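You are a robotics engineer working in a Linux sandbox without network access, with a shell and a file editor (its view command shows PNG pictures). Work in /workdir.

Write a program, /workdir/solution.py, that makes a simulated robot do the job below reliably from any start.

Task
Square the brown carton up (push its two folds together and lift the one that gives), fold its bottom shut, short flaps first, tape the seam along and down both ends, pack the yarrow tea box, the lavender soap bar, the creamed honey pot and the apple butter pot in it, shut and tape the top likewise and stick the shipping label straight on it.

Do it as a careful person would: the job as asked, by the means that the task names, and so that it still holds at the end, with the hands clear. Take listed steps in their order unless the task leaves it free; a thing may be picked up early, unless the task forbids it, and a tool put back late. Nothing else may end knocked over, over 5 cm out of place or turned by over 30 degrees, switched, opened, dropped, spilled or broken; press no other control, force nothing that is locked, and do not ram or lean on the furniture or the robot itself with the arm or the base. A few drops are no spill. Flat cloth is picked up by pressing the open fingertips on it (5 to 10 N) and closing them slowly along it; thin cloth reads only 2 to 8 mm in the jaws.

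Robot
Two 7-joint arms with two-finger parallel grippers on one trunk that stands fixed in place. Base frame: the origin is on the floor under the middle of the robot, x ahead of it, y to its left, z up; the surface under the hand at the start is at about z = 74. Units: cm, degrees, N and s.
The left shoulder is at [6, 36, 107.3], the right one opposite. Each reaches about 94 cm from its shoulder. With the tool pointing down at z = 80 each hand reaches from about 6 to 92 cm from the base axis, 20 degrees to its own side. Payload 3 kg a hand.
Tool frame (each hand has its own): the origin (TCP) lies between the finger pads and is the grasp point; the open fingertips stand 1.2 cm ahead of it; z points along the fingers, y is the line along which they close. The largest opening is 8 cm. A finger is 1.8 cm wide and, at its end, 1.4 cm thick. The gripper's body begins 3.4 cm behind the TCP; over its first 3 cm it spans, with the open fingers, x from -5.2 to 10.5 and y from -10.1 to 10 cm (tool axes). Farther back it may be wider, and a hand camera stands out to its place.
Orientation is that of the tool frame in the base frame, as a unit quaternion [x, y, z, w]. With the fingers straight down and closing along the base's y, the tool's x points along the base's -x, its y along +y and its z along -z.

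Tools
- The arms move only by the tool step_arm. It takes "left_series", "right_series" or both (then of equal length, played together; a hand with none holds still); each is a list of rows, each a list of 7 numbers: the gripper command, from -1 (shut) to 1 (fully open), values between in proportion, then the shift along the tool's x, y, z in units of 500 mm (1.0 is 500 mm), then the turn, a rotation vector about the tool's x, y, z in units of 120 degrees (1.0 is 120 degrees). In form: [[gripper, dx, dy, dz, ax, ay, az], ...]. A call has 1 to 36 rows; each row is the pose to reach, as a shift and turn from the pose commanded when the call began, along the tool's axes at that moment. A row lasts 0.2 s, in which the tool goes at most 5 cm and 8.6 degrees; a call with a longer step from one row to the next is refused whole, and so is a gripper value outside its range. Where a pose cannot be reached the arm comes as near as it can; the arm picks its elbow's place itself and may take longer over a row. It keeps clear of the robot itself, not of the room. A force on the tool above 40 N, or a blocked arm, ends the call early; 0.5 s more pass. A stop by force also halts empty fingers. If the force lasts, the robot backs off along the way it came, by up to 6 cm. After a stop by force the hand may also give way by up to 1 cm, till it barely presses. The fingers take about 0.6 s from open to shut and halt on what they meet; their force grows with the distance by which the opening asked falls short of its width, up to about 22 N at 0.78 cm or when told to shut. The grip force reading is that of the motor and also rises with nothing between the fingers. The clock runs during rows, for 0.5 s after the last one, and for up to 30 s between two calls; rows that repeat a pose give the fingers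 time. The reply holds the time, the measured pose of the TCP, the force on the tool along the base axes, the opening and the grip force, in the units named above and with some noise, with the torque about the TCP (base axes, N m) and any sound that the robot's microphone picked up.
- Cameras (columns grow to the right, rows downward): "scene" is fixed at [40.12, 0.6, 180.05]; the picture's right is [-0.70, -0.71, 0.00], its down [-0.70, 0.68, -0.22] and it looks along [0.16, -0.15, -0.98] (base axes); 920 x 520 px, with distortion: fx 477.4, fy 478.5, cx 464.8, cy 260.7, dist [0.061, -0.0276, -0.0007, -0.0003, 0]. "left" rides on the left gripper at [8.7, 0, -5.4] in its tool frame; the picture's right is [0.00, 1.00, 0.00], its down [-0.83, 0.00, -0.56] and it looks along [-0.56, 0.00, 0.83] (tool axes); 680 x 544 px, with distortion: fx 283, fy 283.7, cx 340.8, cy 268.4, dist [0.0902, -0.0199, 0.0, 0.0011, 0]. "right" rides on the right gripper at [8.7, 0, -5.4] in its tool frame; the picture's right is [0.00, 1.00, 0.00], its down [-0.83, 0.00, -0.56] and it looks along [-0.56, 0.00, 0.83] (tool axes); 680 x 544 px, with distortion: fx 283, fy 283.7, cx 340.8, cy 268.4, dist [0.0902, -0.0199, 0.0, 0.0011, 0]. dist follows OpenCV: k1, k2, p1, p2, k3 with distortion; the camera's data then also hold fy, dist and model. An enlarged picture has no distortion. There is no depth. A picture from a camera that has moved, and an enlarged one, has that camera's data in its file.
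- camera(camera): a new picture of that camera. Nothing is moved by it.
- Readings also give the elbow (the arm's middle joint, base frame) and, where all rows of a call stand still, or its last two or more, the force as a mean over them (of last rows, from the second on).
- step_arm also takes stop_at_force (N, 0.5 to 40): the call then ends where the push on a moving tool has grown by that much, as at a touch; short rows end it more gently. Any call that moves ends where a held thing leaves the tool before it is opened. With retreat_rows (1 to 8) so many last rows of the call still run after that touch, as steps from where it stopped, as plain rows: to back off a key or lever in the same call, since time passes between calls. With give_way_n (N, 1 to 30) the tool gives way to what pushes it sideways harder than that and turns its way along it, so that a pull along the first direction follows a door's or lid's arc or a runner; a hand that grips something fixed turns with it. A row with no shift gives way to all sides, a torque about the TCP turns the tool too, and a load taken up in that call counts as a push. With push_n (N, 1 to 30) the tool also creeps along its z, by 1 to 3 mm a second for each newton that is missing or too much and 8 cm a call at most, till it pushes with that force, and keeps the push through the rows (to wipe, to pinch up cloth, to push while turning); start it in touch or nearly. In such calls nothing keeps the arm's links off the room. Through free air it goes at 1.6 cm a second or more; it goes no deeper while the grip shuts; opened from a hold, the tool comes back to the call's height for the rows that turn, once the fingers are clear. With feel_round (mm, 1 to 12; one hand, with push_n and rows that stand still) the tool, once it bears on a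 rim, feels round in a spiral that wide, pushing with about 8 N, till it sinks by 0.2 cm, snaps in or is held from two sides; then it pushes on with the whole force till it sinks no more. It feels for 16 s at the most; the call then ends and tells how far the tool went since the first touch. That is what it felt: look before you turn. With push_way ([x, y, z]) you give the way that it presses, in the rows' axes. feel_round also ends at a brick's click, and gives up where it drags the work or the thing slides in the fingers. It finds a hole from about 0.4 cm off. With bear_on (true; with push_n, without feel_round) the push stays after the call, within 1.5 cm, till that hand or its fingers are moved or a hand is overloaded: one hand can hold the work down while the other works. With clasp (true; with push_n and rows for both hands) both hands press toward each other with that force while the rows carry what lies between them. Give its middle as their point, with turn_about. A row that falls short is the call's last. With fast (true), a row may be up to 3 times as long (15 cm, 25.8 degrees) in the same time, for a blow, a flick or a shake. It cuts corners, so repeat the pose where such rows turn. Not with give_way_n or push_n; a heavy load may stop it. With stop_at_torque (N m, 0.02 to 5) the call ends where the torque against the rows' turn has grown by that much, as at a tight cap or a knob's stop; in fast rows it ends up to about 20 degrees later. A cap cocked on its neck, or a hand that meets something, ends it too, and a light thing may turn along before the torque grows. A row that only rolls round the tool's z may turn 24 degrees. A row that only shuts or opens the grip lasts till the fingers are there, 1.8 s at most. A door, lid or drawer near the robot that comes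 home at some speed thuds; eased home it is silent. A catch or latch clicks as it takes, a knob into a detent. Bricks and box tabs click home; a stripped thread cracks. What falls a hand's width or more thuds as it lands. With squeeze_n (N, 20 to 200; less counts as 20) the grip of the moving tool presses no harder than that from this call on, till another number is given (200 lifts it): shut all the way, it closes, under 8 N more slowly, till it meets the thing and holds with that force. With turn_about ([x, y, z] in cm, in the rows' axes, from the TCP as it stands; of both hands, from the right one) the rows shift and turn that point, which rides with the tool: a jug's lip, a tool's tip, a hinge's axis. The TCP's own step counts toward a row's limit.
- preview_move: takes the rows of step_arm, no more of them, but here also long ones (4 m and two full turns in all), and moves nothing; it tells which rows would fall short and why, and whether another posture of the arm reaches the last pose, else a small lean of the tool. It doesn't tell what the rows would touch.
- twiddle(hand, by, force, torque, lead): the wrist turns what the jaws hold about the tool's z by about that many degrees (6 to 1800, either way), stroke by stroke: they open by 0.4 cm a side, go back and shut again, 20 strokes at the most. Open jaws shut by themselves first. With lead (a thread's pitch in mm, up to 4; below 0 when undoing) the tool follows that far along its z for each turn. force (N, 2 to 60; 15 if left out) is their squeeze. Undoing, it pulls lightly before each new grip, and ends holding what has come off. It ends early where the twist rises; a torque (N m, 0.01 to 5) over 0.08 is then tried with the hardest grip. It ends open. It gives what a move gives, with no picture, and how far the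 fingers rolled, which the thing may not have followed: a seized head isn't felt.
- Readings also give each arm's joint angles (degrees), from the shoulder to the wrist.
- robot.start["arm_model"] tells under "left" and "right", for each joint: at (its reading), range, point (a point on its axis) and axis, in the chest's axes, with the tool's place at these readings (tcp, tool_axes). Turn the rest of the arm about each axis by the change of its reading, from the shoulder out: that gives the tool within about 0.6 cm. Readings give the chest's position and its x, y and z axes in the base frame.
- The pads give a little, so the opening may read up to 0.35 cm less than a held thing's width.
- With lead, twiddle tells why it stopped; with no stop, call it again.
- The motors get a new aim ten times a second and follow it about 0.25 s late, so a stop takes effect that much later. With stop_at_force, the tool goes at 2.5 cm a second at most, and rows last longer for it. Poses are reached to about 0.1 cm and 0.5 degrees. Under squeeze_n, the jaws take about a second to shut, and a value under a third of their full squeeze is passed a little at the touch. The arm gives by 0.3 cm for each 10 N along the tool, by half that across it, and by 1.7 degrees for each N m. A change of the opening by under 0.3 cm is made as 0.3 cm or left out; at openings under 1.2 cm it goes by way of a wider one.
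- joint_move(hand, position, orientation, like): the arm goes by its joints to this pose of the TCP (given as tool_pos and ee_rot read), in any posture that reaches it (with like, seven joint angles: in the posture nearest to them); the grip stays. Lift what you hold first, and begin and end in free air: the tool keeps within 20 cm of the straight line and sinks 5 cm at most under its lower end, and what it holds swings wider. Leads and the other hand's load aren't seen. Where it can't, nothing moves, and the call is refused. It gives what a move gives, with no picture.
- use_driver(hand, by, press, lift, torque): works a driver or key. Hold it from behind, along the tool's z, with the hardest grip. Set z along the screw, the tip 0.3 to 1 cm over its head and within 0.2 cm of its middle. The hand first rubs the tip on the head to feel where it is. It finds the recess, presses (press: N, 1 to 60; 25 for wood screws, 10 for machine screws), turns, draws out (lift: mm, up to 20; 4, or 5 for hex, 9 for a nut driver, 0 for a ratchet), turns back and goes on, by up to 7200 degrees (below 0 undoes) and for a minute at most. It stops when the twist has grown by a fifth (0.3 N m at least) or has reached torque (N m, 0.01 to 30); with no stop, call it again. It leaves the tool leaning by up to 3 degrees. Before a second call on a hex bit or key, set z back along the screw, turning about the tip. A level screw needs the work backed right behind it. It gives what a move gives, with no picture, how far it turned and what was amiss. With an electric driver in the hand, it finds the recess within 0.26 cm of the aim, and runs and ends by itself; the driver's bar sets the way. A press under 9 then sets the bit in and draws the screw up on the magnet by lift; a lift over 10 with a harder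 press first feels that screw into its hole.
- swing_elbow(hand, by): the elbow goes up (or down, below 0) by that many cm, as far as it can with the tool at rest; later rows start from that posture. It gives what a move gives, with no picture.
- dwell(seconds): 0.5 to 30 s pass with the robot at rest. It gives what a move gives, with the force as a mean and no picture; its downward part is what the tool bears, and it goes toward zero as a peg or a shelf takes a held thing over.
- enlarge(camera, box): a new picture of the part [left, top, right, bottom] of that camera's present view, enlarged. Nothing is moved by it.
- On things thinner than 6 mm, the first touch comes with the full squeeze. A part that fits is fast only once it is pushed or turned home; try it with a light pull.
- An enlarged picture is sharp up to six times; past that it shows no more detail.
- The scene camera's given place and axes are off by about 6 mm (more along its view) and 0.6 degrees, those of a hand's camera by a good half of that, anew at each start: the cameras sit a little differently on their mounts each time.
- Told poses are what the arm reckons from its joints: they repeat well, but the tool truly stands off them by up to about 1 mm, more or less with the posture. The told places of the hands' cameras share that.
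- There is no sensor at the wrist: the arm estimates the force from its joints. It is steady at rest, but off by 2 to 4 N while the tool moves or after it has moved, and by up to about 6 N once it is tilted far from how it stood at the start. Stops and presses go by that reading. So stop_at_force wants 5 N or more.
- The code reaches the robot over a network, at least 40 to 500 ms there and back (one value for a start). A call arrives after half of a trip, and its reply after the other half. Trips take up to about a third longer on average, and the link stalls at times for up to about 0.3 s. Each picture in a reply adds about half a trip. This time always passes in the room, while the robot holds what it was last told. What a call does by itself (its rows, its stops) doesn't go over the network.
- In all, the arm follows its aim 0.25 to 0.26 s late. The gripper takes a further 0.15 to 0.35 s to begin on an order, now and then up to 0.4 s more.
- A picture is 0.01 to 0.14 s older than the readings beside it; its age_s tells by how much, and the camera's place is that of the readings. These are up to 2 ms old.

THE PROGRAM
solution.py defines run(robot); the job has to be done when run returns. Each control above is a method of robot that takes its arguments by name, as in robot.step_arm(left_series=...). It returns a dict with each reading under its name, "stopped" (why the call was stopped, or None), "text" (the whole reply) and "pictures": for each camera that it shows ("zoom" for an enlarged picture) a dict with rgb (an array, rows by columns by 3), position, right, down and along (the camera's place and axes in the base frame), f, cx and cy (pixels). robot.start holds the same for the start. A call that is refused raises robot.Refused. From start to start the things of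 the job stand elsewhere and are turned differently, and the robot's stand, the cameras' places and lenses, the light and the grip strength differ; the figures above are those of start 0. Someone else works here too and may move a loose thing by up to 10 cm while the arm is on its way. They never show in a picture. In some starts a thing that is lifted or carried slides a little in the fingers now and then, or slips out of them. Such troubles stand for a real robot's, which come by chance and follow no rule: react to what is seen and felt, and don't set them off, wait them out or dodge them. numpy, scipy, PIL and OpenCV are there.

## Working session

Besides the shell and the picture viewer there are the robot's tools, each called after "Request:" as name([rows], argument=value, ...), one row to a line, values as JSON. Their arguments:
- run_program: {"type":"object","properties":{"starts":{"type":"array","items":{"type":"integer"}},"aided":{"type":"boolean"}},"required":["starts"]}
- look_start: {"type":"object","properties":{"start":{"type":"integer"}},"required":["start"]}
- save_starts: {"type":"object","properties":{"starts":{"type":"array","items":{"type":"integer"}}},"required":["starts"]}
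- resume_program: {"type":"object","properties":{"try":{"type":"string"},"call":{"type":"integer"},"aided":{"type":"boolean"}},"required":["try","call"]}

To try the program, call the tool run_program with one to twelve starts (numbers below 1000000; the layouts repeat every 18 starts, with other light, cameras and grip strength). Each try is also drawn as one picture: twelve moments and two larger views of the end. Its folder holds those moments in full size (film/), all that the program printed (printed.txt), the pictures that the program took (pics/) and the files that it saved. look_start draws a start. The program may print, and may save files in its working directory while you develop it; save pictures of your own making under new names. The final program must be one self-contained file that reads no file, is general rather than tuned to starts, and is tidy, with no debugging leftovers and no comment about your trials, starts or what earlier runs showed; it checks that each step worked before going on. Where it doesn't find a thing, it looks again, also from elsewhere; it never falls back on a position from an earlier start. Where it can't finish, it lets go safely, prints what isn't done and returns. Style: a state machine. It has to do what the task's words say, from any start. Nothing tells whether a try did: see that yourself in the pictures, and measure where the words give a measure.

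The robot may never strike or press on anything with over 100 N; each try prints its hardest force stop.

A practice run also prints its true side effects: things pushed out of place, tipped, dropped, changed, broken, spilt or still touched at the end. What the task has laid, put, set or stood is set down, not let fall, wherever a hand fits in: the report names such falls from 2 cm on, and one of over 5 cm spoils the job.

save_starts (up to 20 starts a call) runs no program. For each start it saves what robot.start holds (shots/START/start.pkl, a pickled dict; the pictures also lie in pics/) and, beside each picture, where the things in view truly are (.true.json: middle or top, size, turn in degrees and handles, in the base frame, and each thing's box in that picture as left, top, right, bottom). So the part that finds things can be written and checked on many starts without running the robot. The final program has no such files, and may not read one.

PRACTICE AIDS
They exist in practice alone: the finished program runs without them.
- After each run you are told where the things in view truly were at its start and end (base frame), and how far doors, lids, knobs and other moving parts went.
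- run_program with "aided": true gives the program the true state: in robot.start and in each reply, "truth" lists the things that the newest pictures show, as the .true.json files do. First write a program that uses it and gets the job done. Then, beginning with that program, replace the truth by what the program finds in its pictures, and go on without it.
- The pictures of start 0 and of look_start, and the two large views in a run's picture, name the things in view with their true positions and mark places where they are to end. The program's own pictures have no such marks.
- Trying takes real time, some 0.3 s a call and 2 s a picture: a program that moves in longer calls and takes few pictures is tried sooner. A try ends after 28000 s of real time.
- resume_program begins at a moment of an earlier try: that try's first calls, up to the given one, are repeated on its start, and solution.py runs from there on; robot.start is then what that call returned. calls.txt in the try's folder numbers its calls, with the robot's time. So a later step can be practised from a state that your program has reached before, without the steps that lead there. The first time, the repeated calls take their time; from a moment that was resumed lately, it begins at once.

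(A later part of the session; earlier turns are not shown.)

```bash
cd /workdir; ls; wc -l src/*
```

```text
dev
pics
runs
shots
solution.py
src
start0
  158 src/1_base.py
  239 src/2_things.py
  259 src/3_vision.py
  397 src/4_arms.py
  358 src/5_moves.py
  490 src/6_job.py
 1901 total
```

```bash
cd /workdir; cat src/1_base.py src/2_things.py
```

```text
"""Sets up the brown carton, packs it, tapes it shut and labels it, with two arms.

The job is a state machine (class Job). Each state looks at the things it needs, works out the hands'
paths from what it saw, picks arm postures that keep clear of the room, moves, and checks the result.
Lengths are in cm, angles in degrees and forces in N, all in the robot's base frame.
"""
from collections import Counter
from dataclasses import dataclass, replace
from functools import lru_cache
from itertools import product
from typing import NamedTuple

import cv2
import numpy as np
from scipy.optimize import least_squares
from scipy.spatial.transform import Rotation

LEFT, RIGHT = HANDS = ("left", "right")
SIDE = {LEFT: 1, RIGHT: -1}
OTHER = {LEFT: RIGHT, RIGHT: LEFT}
X, Y, Z = np.eye(3)
TABLE = 74.0


class Trouble(Exception):
    """A step did not go as it should."""


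class Blocked(Trouble):
    """A thing stands in the room, given as balls, that a move needs."""

    def __init__(self, name, balls):
        super().__init__(f"the {name} is in the way")
        self.name, self.balls = name, balls


class Moved(Trouble):
    """A thing is no longer where the move was planned for."""


class Lost(Trouble):
    """A thing is not where it ought to be."""


# ------------------------------------------------------------------------------------------ geometry

def sin(degrees):
    return np.sin(np.radians(degrees))


def cos(degrees):
    return np.cos(np.radians(degrees))


def wrap(angle, period=360):
    return (angle + period / 2) % period - period / 2


def unit(v):
    return v / np.linalg.norm(v, axis=-1, keepdims=True)


def heading(yaw):
    return np.array([cos(yaw), sin(yaw), 0.0])


def yaw_of(v):
    return float(np.degrees(np.arctan2(v[1], v[0])))


def turn(axis, degrees):
    return Rotation.from_rotvec(axis * np.radians(degrees)).as_matrix()


def frame(z, x=None, y=None):
    """The axes, as columns, with this z and with x or y as near as can be to the given one."""
    z = unit(z)
    x = np.cross(y, z) if x is None else x - z * (x @ z)
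    return np.column_stack([unit(x), np.cross(z, unit(x)), z])


def steps(first, last, size):
    """Even steps of at most this size, both ends included."""
    return np.linspace(first, last, int(np.ceil(abs(last - first) / size)) + 1)


class Pose(NamedTuple):
    p: np.ndarray
    R: np.ndarray

    @staticmethod
    def placing(tool_point, at, R):
        """The pose with these axes that brings a point of the tool to a place."""
        return Pose(at - R @ tool_point, R)

    def moved(self, shift):
        return Pose(self.p + shift, self.R)

    def raised(self, height):
        return self.moved(height * Z)

    def turn_to(self, other):
        return Rotation.from_matrix(self.R.T @ other.R).as_rotvec(degrees=True)

    def rows_to(self, other, step, swing):
        far, wide = np.linalg.norm(other.p - self.p), np.linalg.norm(self.turn_to(other))
        return max(1, int(np.ceil(max(far / step, wide / swing))))

    def toward(self, other, share):
        swung = Rotation.from_rotvec(self.turn_to(other) * share, degrees=True).as_matrix()
        return Pose(self.p + (other.p - self.p) * share, self.R @ swung)


@lru_cache
def outline(half, round):
    """Points along the edges of a block of this half size, and the way the edge runs at each."""
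    if round:
        rim = np.array([heading(yaw) for yaw in steps(0, 360, 40 / half[0])[1:]])
        return np.vstack([rim * half[0] + end * half[2] * Z for end in (1, -1)]), np.vstack([np.cross(Z, rim)] * 2)
    edges = [(np.roll([along, one * half[i - 2], two * half[i - 1]], i), np.eye(3)[i])
             for i in range(3) if half[i] > 0.6 for one, two in product((1, -1), repeat=2)
             for along in steps(0.4 - half[i], half[i] - 0.4, 0.9)]
    return tuple(map(np.array, zip(*edges)))


class Block(NamedTuple):
    """A cuboid, which may be sheared a little, or a cylinder round its third axis."""
    centre: np.ndarray
    axes: np.ndarray
    half: np.ndarray
    round: bool = False

    @staticmethod
    def standing(place, yaw, size, foot=TABLE, round=False):
        return Block(np.array([place[0], place[1], foot + size[2] / 2]), turn(Z, yaw), np.array(size) / 2, round)

    def edges(self):
        points, ways = outline(tuple(self.half.round(3)), self.round)
        return self.centre + points @ self.axes.T, ways @ self.axes.T

    def distance(self, points):
        """How far the points are outside the block; below zero inside."""
        local = (points - self.centre) @ self.axes
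        over = np.abs(local) - self.half
        if self.round:
            over = np.stack([np.hypot(local[..., 0], local[..., 1]) - self.half[0], over[..., 2]], -1)
        return np.linalg.norm(np.maximum(over, 0), axis=-1) + np.minimum(over.max(-1), 0)

    def hides(self, eye, points):
        """Which of the points lie behind the block, seen from the eye."""
        half = self.half * ([0.85, 0.85, 1] if self.round else 1) - 0.03
        inverse = np.linalg.inv(self.axes)
        start, rays = inverse @ (eye - self.centre), inverse @ (points - eye).T + 1e-9
        one, two = (-half - start)[:, None] / rays, (half - start)[:, None] / rays
        enter, leave = np.minimum(one, two).max(0), np.maximum(one, two).min(0)
        return (enter < leave) & (enter < 1) & (leave > 0)


# -------------------------------------------------------------------------------- shapes of the things

LENGTH, WIDTH, WALL, FLAP, CARD, TAPE = 24.0, 17.0, 10.1, 8.6, 0.35, 4.8
LYING, INVERTED, UPRIGHT = "lying", "bottom up", "upright"


@dataclass(frozen=True)
class Thing:
    x: float
    y: float
    yaw: float
    FITTED, ANGLES = ("x", "y", "yaw"), ()
    PLAIN = 0.5  # the mean merit of its edges in a picture that shows it

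    @property
    def place(self):
        return np.array([self.x, self.y, 0.0])

    @property
    def ahead(self):
        return heading(self.yaw)

    @property
    def aside(self):
        return heading(self.yaw + 90)

    def at(self, ahead, aside, z):
        return self.place + ahead * self.ahead + aside * self.aside + z * Z

    def spots(self, aheads, asides, z):
        return np.array([self.at(ahead, aside, z) for ahead, aside in product(aheads, asides)])

    def shapes(self):
        """The blocks whose edges show in a picture."""
        return self.blocks()

    def edges(self):
        return tuple(map(np.vstack, zip(*(block.edges() for block in self.shapes()))))

    def toward(self, goal, share):
        return replace(self, **{name: getattr(self, name) + share * (getattr(goal, name) - getattr(self, name))
                                for name in ("x", "y", "yaw")})

    def way_to(self, goal, step=1.5, swing=4):
        count = max(np.linalg.norm(goal.place - self.place) / step, abs(goal.yaw - self.yaw) / swing, 1)
        return [self.toward(goal, share) for share in steps(0, 1, 1 / count)]

    def put(self, place, **changes):
        return replace(self, x=place[0], y=place[1], **changes)

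    def balls(self, radius=0.0):
        """Balls along its edges."""
        points = self.edges()[0]
        return np.c_[points, np.full(len(points), radius)]

    def is_near(self, other, far, wide, period=180):
        return np.linalg.norm(self.place - other.place) < far and abs(wrap(self.yaw - other.yaw, period)) < wide


@dataclass(frozen=True)
class Carton(Thing):
    """Lying, its place is the middle of the wall that it lies on, and it heads to the fold that gives.
    Standing, its place is its middle, and it heads along the seam, away from the robot.
    The four upper flaps are at 0 in line with their walls and at 90 when shut."""
    stance: str = LYING
    corner: float = 2.0
    right: float = 0.0
    far: float = 0.0
    left: float = 0.0
    near: float = 0.0
    sealed: bool = False
    PLAIN = 0.33

    @property
    def ANGLES(self):
        return ("corner",) if self.sealed or self.stance == LYING else ("corner", "right", "far", "left", "near")

    def variants(self, name):
        """The carton with one of its angles at each value that it can have."""
        first, last, step = (-78, 108, 6) if name != "corner" else (2, 122, 4) if self.stance == LYING else (75, 105, 5)
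        return [replace(self, **{name: angle}) for angle in steps(first, last, step)]

    def tint(self):
        if self.sealed:
            return "orange", self.spots(steps(-10.5, 10.5, 3), (-1.2, 0), self.lid)
        return "brown", np.array([block.centre for block in self.blocks()])

    @property
    def rim(self):
        return TABLE + WALL + (FLAP if self.stance == INVERTED else CARD - 0.05)

    @property
    def lid(self):
        return self.rim + CARD

    def blocks(self):
        if self.sealed:
            body = Block.standing(self.place, self.yaw, (LENGTH + 2 * CARD, WIDTH + 2 * CARD, self.rim - TABLE))
            return [body._replace(axes=np.column_stack([self.ahead, heading(self.yaw + self.corner), Z])),
                    Block.standing(self.place, self.yaw, (LENGTH, TAPE, 0.06), self.lid - 0.06)]
        one, two, up = (self.ahead, Z, -self.aside) if self.stance == LYING else (self.ahead, self.aside, Z)
        long, short = LENGTH * one, WIDTH * (cos(self.corner) * one + sin(self.corner) * two)
        first = self.at(0, 0, TABLE + CARD) if self.stance == LYING else self.at(0, 0, self.rim - WALL / 2) - short / 2
        folds = first - long / 2 + np.array([0 * long, long, long + short, short])
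        panels = []
        for i, angle in enumerate((self.right, self.far, self.left, self.near)):
            span = folds[(i + 1) % 4] - folds[i]
            along, half, high = unit(span), np.linalg.norm(span) / 2, WALL / 2 - CARD * (i % 2)
            out = np.cross(along, up)
            middle = folds[i] + span / 2 + out * CARD / 2
            panels.append(Block(middle, np.column_stack([along, up, out]), np.array([half, WALL / 2, CARD / 2])))
            for end, bend in ((1, angle), (-1, 90 * (self.stance == UPRIGHT))):
                way = end * up * cos(bend) - out * sin(bend)
                face = end * up * sin(bend) + out * cos(bend)
                hinge = middle + end * high * up - out * CARD / 2
                panels.append(Block(hinge + way * FLAP / 2 + face * CARD / 2, np.column_stack([along, way, face]),
                                    np.array([half - 0.35, FLAP / 2, CARD / 2])))
        return panels


class Kind(NamedTuple):
    """One of the goods: its looks, how it is held, and its place in the carton."""
    size: tuple
    colour: str
    depth: float        # of the grasp under its top
    off_centre: float   # of the grasp, toward the hand's camera
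    lean: float         # of the hand, which keeps its camera off the carton's wall
    aside: float        # of its place from the carton's middle
    rests_on: str = ""

    @property
    def round(self):
        return self.size[0] == self.size[1]


TEA, SOAP, HONEY, APPLE = "yarrow tea box", "lavender soap bar", "creamed honey pot", "apple butter pot"
KINDS = {
    TEA: Kind((9.5, 5.2, 3.6), "green", 0.8, 3.0, 15, 3.3),
    SOAP: Kind((8.0, 5.0, 2.6), "purple", 0.7, 2.3, 15, 3.5, TEA),
    HONEY: Kind((5.4, 5.4, 4.1), "yellow", 0.5, 0.0, 19, -5.0),
    APPLE: Kind((5.4, 5.4, 4.1), "red", 0.8, 0.0, 19, -5.0, HONEY),
}
CARTON, GUN, FEEDER, LEAFLET, BENCH = "carton", "tape gun", "label feeder", "leaflet", "bench"


@dataclass(frozen=True)
class Good(Thing):
    name: str
    foot: float = TABLE

    @property
    def kind(self):
        return KINDS[self.name]

    @property
    def top(self):
        return self.foot + self.kind.size[2]

    def blocks(self):
        return [Block.standing(self.place, self.yaw, self.kind.size, self.foot, self.kind.round)]

    def shapes(self):
        length, width, _ = self.kind.size
        if self.kind.round:
            return [Block.standing(self.place, 0, (length, width, 0.1), self.top - 0.1, True)]
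        return self.blocks() + [Block.standing(self.place, self.yaw, (length, 0.72 * width, 0.1), self.top - 0.05)]

    def tint(self):
        if self.kind.round:
            return self.kind.colour, np.array([self.at(0, 0, self.top) + 2.2 * heading(yaw) for yaw in range(0, 360, 45)])
        return self.kind.colour, self.spots((-3, -1, 1, 3), np.array([-0.44, 0.44]) * self.kind.size[1], self.top)


class HeldGood(Good):
    FITTED = Good.FITTED + ("foot",)


@dataclass(frozen=True)
class Label(Thing):
    """Heads from its barcode end, which hangs over the feeder's edge, to its other end."""
    z: float = TABLE + 7.5
    LENGTH, WIDTH = 11.4, 7.6

    def blocks(self):
        return [Block.standing(self.place, self.yaw, (self.LENGTH, self.WIDTH, 0.1), self.z - 0.1)]

    def tint(self):
        return "white", self.spots((-4.5, -1.5, 1.5, 4.5), (-3.3, 3.3), self.z)


@dataclass(frozen=True)
class Feeder(Label):
    """The feeder with the label on it; its place is the label's."""

    def blocks(self):
        return super().blocks() + [Block.standing(self.at(2.6, 0, 0), self.yaw, (11.8, 12.0, 7.4))]


@dataclass(frozen=True)
class Gun(Thing):
    """Lies on its side and heads from its handle to its roller."""
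    AXIS, PLAIN = TABLE + 2.9, 0.42

    def blocks(self):
        return [Block.standing(self.at(-8.9, -1.7, 0), self.yaw, (13.0, 2.0, 3.0), self.AXIS - 1.5),
                Block.standing(self.at(3.5, 0.85, 0), self.yaw, (10.9, 10.9, 4.8), self.AXIS - 2.4, True),
                Block.standing(self.at(14.0, -4.9, 0), self.yaw, (2.4, 2.4, 5.2), self.AXIS - 2.6, True)]

    def shapes(self):
        return self.blocks() + [Block.standing(self.at(3.5, 0.85, 0), self.yaw, (7.6, 7.6, 0.1), self.AXIS + 2.35, True)]

    def tint(self):
        return "red", np.vstack([self.spots((-14, -11, -8, -5), [-1.7], self.AXIS + 1.5),
                                 self.spots((1.8, 5.2), (-0.9, 2.6), self.AXIS + 2.4)])


@dataclass(frozen=True)
class Leaflet(Thing):
    """Leans back from the middle of its foot, the way it heads."""
    WIDTH, SLOPE, LEAN = 42.0, 30.3, 29.2

    def blocks(self):
        way = cos(self.LEAN) * Z + sin(self.LEAN) * self.ahead
        return [Block(self.at(0, 0, TABLE) + way * self.SLOPE / 2, np.column_stack([self.aside, way, np.cross(self.aside, way)]),
                      np.array([self.WIDTH / 2, self.SLOPE / 2, 0.1]))]

    def tint(self):
        return "white", self.spots([1.5 * sin(self.LEAN)], steps(-19, 19, 4), TABLE + 1.5 * cos(self.LEAN))


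@dataclass(frozen=True)
class Bench(Thing):
    """Its place is the left end of its front edge. The strip at its back holds stores and is kept clear of."""

    def blocks(self):
        return [Block.standing(self.at(30, -50, 0), self.yaw, (200, 300, 20), TABLE - 20.5),
                Block.standing(self.at(70, -50, 0), self.yaw, (30, 300, 18))]
```

```bash
cd /workdir; cat src/3_vision.py
```

```text
# -------------------------------------------------------------------------------------------- vision

BALL_SURFACE = unit(np.array([point for point in product((-1, 0, 1), repeat=3) if any(point)], float))
BINS = 8
COARSE, FINE = 1.1, 0.3


def balanced(rgb, clear):
    """The picture in Lab colours, with the cast and brightness that give its wood and card their usual brown."""
    brown = clear & (rgb[..., 0] > 1.12 * rgb[..., 1]) & (rgb[..., 0] < 1.7 * rgb[..., 1]) & (rgb[..., 1] > 1.12 * rgb[..., 2])
    gain = np.float32([0.57, 0.44, 0.31]) / np.median(rgb[brown], 0) if brown.mean() > 0.05 else 1
    return cv2.cvtColor(np.minimum(cv2.GaussianBlur(rgb, (0, 0), 0.9) * gain, 1), cv2.COLOR_RGB2Lab)


def colour_masks(lab):
    light, hue, chroma = lab[..., 0], np.degrees(np.arctan2(lab[..., 2], lab[..., 1])), np.hypot(lab[..., 1], lab[..., 2])
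    vivid = chroma > 0.5 * (light + 16)
    return {"brown": (hue > 52) & (hue < 92) & (chroma > 7),
            "red": (hue > 10) & (hue < 50) & (chroma > 18),
            "green": (hue > 108) & (hue < 185) & (chroma > 9),
            "purple": (hue > -90) & (hue < 15) & (chroma > 8),
            "white": (light > 57) & (chroma < 19),
            "orange": (hue > 50) & (hue < 90) & vivid,
            "yellow": np.where(light > 57, (chroma < 19) | (hue > 80), (hue > 71) & (hue < 110) & vivid)}


class View:
    """A hand camera's picture without distortion, with its colours, its edges and the parts that the robot covers."""

    def __init__(self, picture, hand, mount, robot_balls):
        self.hand, self.mount = hand, mount
        self.told = Pose(np.array(picture["position"]), np.column_stack([picture[way] for way in ("right", "down", "along")]))
        self.lens = np.array([[picture["f"], 0, picture["cx"]], [0, picture["fy"], picture["cy"]], [0, 0, 1]])
        rgb, inside = (cv2.undistort(image, self.lens, np.array(picture["dist"]))
                       for image in (picture["rgb"].astype(np.float32) / 255, np.ones(picture["rgb"].shape[:2], np.uint8)))
        for ball in robot_balls:
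            pixels, depth = self.project(ball[:3] + 1.15 * ball[3] * BALL_SURFACE)
            if depth.min() > 0.5:
                cv2.fillConvexPoly(inside, cv2.convexHull(pixels.astype(np.int32)), 0)
        self.clear = cv2.erode(inside, np.ones((9, 9)), borderValue=0) > 0
        self.lab = balanced(rgb, self.clear)
        self.colours = colour_masks(self.lab)
        across, down = (cv2.Sobel(self.lab, -1, *way) * np.float32([1, 1.5, 1.5]) / 8 for way in ((1, 0), (0, 1)))
        self.tensor = np.dstack([(a * b).sum(2) * self.clear for a, b in ((across, across), (across, down), (down, down))])
        edges = [self.merit(self.strength(self.tensor, np.float32(heading(180 * i / BINS)))) for i in range(BINS)]
        self.near_edges = {grain: np.array([cv2.GaussianBlur(cv2.dilate(image, np.ones((size, size))), (0, 0), size / 4) for image in edges])
                           for grain, size in ((COARSE, 7), (FINE, 3))}

    @property
    def camera(self):
        return Pose(self.told.p + self.told.R @ self.mount[:3], self.told.R @ Rotation.from_rotvec(self.mount[3:], degrees=True).as_matrix())

    def project(self, points):
        camera = self.camera
        seen = ((points - camera.p).reshape(-1, 3) @ (camera.R @ self.lens.T)).reshape(points.shape)
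        return seen[..., :2] / np.maximum(seen[..., 2:], 0.1), seen[..., 2]

    def on_level(self, pixels, z):
        rays = np.c_[pixels, np.ones(len(pixels))] @ np.linalg.inv(self.lens).T @ self.camera.R.T
        return self.camera.p + rays * (z - self.camera.p[2]) / np.minimum(rays[:, 2:], -0.05)

    def index(self, pixels):
        return tuple(np.clip(pixels[..., i] + 0.5, 0, size - 1).astype(int) for i, size in zip((1, 0), self.clear.shape))

    def sees(self, points, blocks):
        seen, eye = self.clear[self.index(self.project(points)[0])], self.camera.p
        for block in blocks:
            seen[seen] = ~block.hides(eye, points[seen])
        return seen

    def across(self, points, ways):
        """The pixels of the points of an edge, the way across the edge there, and the pixels to a cm."""
        pixels, depth = self.project(points)
        along = self.project(points + 0.1 * ways)[0] - pixels + 1e-9
        return pixels, unit(along[..., ::-1] * [1, -1]), self.lens[0, 0] / np.maximum(depth, 0.1)

    @staticmethod
    def strength(tensor, normal):
        """How sharply the colour changes across this way, less what it changes along it."""
        a, b = normal[..., 0], normal[..., 1]
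        across = tensor[..., 0] * a * a + 2 * tensor[..., 1] * a * b + tensor[..., 2] * b * b
        return np.sqrt(np.maximum(across - 4 * (tensor[..., 0] + tensor[..., 2] - across), 0))

    @staticmethod
    def merit(strength):
        return np.clip((strength - 0.5) / (strength + 1.0) * 1.3, 0, 1)

    def nearest_edges(self, points, ways, reach):
        """For each point, the best edge of the picture within reach: its pixel, the way across it and its merit."""
        pixels, normals, scale = self.across(points, ways)
        shares = np.linspace(-1, 1, 21)
        line = (pixels[:, None] + shares[:, None] * (normals * (reach * scale + 1)[:, None])[:, None]).astype(np.float32)
        strength = self.strength(cv2.remap(self.tensor, line, None, cv2.INTER_LINEAR), normals[:, None])
        peak = (strength[:, 1:-1] >= strength[:, :-2]) & (strength[:, 1:-1] > strength[:, 2:])
        merit = self.merit(strength[:, 1:-1]) * peak * (1 - 0.7 * shares[1:-1] ** 2)
        return line[np.arange(len(line)), merit.argmax(1) + 1], normals, merit.max(1)

    def shows(self, colour, points, spread, blocks):
        """Which of the points are in sight and have this colour within so many pixels."""
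        shown = cv2.dilate(np.uint8(self.colours[colour] & self.clear), np.ones((spread, spread)))[self.index(self.project(points)[0])] > 0
        shown[shown] = self.sees(points[shown], blocks)
        return shown


def matches(thing, views, others, reach):
    """For each view that shows the thing: which of its edge points are in sight, and the picture's edges near them."""
    points, ways = thing.edges()
    for view in views:
        seen = view.sees(points, thing.shapes() + others)
        if seen.any():
            yield view, seen, *view.nearest_edges(points[seen], ways[seen], reach)


def merits(thing, views, others, reach=0.15):
    return np.concatenate([[], *(match[-1] for match in matches(thing, views, others, reach))])


def support(thing, views, others, reach=0.15):
    return (merits(thing, views, others, reach) - 0.25).sum()


def refine(things, views, others, reaches=(0.6, 0.3, 0.15), mounts=()):
    """Moves the things, and the cameras on the given mounts, until their edges lie on the pictures' edges."""
    for reach in reaches:
        found = [list(matches(thing, views, others + [block for other in things if other is not thing for block in other.shapes()], reach))
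                 for thing in things]
        start = np.array(mounts)

        def changed(change):
            values = iter(change)
            for mount, was in zip(mounts, start):
                mount[:] = was + [next(values) for _ in was]
            return [replace(thing, **{name: getattr(thing, name) + next(values) * (1 if name in ("x", "y", "foot") else 6)
                                      for name in thing.FITTED + thing.ANGLES}) for thing in things]

        def misses(change):
            parts = [change, 3 * (start.ravel() + change[:start.size])]
            for thing, own in zip(changed(change), found):
                points = thing.edges()[0]
                parts += [((view.project(points[seen])[0] - pixels) * normals).sum(1) * merit for view, seen, pixels, normals, merit in own]
            return np.concatenate(parts)

        count = start.size + sum(len(thing.FITTED + thing.ANGLES) for thing in things)
        things = changed(least_squares(misses, np.zeros(count), loss="soft_l1", f_scale=0.3 + 2 * reach, max_nfev=4).x)
    return things


def candidates(guess, views, others, far, wide, grain):
    """The places and turns, within these bounds of the guess, where the thing's colour and edges agree best with
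    the views, as (score, thing), best first."""
    grid = guess.place + [(x, y, 0) for x, y in product(steps(-far[0], far[0], grain), steps(-far[1], far[1], grain))]
    (points, ways), (colour, spots), shapes = guess.edges(), guess.tint(), guess.shapes()
    in_sight = [np.flatnonzero(~np.any([block.hides(view.camera.p, points) for block in shapes], 0)) for view in views]
    ranked = []
    for yaw in steps(-wide, wide, 70 * grain / np.linalg.norm((points - guess.place)[:, :2], axis=1).max()):
        R = turn(Z, yaw)
        probes = grid[:, None] + (spots - guess.place) @ R.T
        places = grid[np.max([view.shows(colour, probes, 7, others) for view in views], 0).mean(1) > 0.5]
        score = np.zeros(len(places))
        for view, seen in zip(views, in_sight):
            some = seen[::1 + len(seen) // 70]
            pixels, normals, _ = view.across(places[:, None] + (points[some] - guess.place) @ R.T, ways[some] @ R.T)
            bins = np.rint(np.arctan2(normals[..., 1], normals[..., 0]) / np.pi * BINS).astype(int) % BINS
            rows, columns = view.index(pixels)
            score += ((view.near_edges[grain][bins, rows, columns] - 0.3) * view.clear[rows, columns]).mean(1)
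        ranked += [(score[i], replace(guess, x=places[i, 0], y=places[i, 1], yaw=guess.yaw + yaw)) for i in np.argsort(-score)[:50]]
    return sorted(ranked, key=lambda entry: -entry[0])


def distinct(ranked, count):
    best = []
    for _, thing in ranked:
        if len(best) < count and not any(thing.is_near(other, 1.6, 15, 360) for other in best):
            best.append(thing)
    return best


def is_in_sight(thing, views, others):
    return any(view.sees(thing.tint()[1], others).all() for view in views)


def is_there(thing, views, others, reach=0.15):
    """Whether enough of the thing is in sight, with its colour and its edges."""
    colour, spots = thing.tint()
    tinted = np.max([view.shows(colour, spots, 3, others) for view in views], 0)
    merit = merits(thing, views, others, reach)
    return tinted.mean() > 0.45 and len(merit) >= 12 and merit.mean() > thing.PLAIN


def settle(thing, views, others, angles):
    """Fits the thing, from the best value of each of the named angles on; one that does not show stays as it is."""
    for name in angles:
        thing = max([thing, *thing.variants(name)], key=lambda variant: support(variant, views, others, 0.5)
                    - min(0.5 * abs(getattr(variant, name) - getattr(thing, name)), 8))
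    return refine([thing], views, others)[0]


def locate(guess, views, others, far=(12, 12), wide=30, reach=0.15, angles=()):
    """The thing as the views show it, or None."""
    rough = distinct(candidates(guess, views, others, far, wide, COARSE), 12)
    close = [entry for start in rough for entry in candidates(start, views, others, (0.9, 0.9), min(wide, 8), FINE)[:1]]
    fits = [settle(start, views, others, angles) for start in [guess] + distinct(sorted(close, key=lambda entry: -entry[0]), 3)]
    fits = [fit for fit in fits if is_there(fit, views, others, reach)]
    return max(fits, key=lambda fit: support(fit, views, others, reach), default=None)


def tape_shows(carton, views):
    """Whether tape lies along the carton's seam and runs down both of its ends."""
    seam = carton.spots(steps(-11, 11, 2), [0], carton.lid)
    ends = [np.array([carton.at(end * (LENGTH / 2 + CARD), 0, carton.lid - down) for down in (1, 2, 3)]) for end in (1, -1)]
    return all(np.max([view.shows("orange", spots, 3, carton.blocks()) for view in views], 0).mean() > 0.9 for spots in (seam, *ends))


def find_bench(views):
    """The bench, from the red strip along its front edge."""
    pieces = []
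    for view in views:
        labels = cv2.connectedComponents((view.colours["red"] & view.clear).astype(np.uint8))[1]
        for label in np.flatnonzero(np.bincount(labels.ravel())[1:] > 300) + 1:
            pieces.append(view.on_level(np.argwhere(labels == label)[:, ::-1], TABLE))
    pieces = [points for points in pieces if np.ptp(points[:, 1]) > 8 * np.std(points[:, 0]) + 3]
    if not pieces:
        return None
    line = np.median(max(pieces, key=lambda points: np.ptp(points[:, 1]))[:, 0])
    points = np.vstack(pieces)
    points = points[np.abs(points[:, 0] - line) < 2]
    return Bench(line - 1.3, np.percentile(points[:, 1], 99.8), 0)


def shapes_of(things, but=()):
    return [block for name, thing in things.items() if name not in (BENCH, *but) for block in thing.shapes()]


def search_bench(name, bench, views, others, reach=0.15):
    """Looks for a thing all over the bench."""
    x, y = bench.x + 28, -20
    if name in KINDS:
        return locate(Good(x, y, 0, name), views, others, (27, 65), 90 * (not KINDS[name].round), reach)
    guess, far, wide = {LEAFLET: (Leaflet(x + 14, y, 0), (16, 35), 35), GUN: (Gun(x, y, 0), (26, 65), 180),
                        FEEDER: (Feeder(x + 8, y, 0), (20, 65), 90), CARTON: (Carton(x - 4, y, -90), (16, 30), 45)}[name]
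    return locate(guess, views, others, far, wide, reach)


def survey(views, mounts):
    """Finds the things on the bench, and with their help how the cameras sit on their mounts."""
    things = {}
    for reach in (0.6, 0.15):
        bench, guesses, things = find_bench(views), things, {}
        if bench is None:
            return {}
        for name in (LEAFLET, GUN, FEEDER, TEA, SOAP, APPLE, HONEY, CARTON):
            others = shapes_of(things)
            thing = (name in guesses and locate(guesses[name], views, others, (2, 2), 10)) or search_bench(name, bench, views, others, reach)
            if thing:
                things[name] = thing
        things = dict(zip(things, refine(list(things.values()), views, [], (0.9, 0.6, 0.4, 0.25, 0.15), list(mounts.values()))))
    return {**things, BENCH: bench}
```

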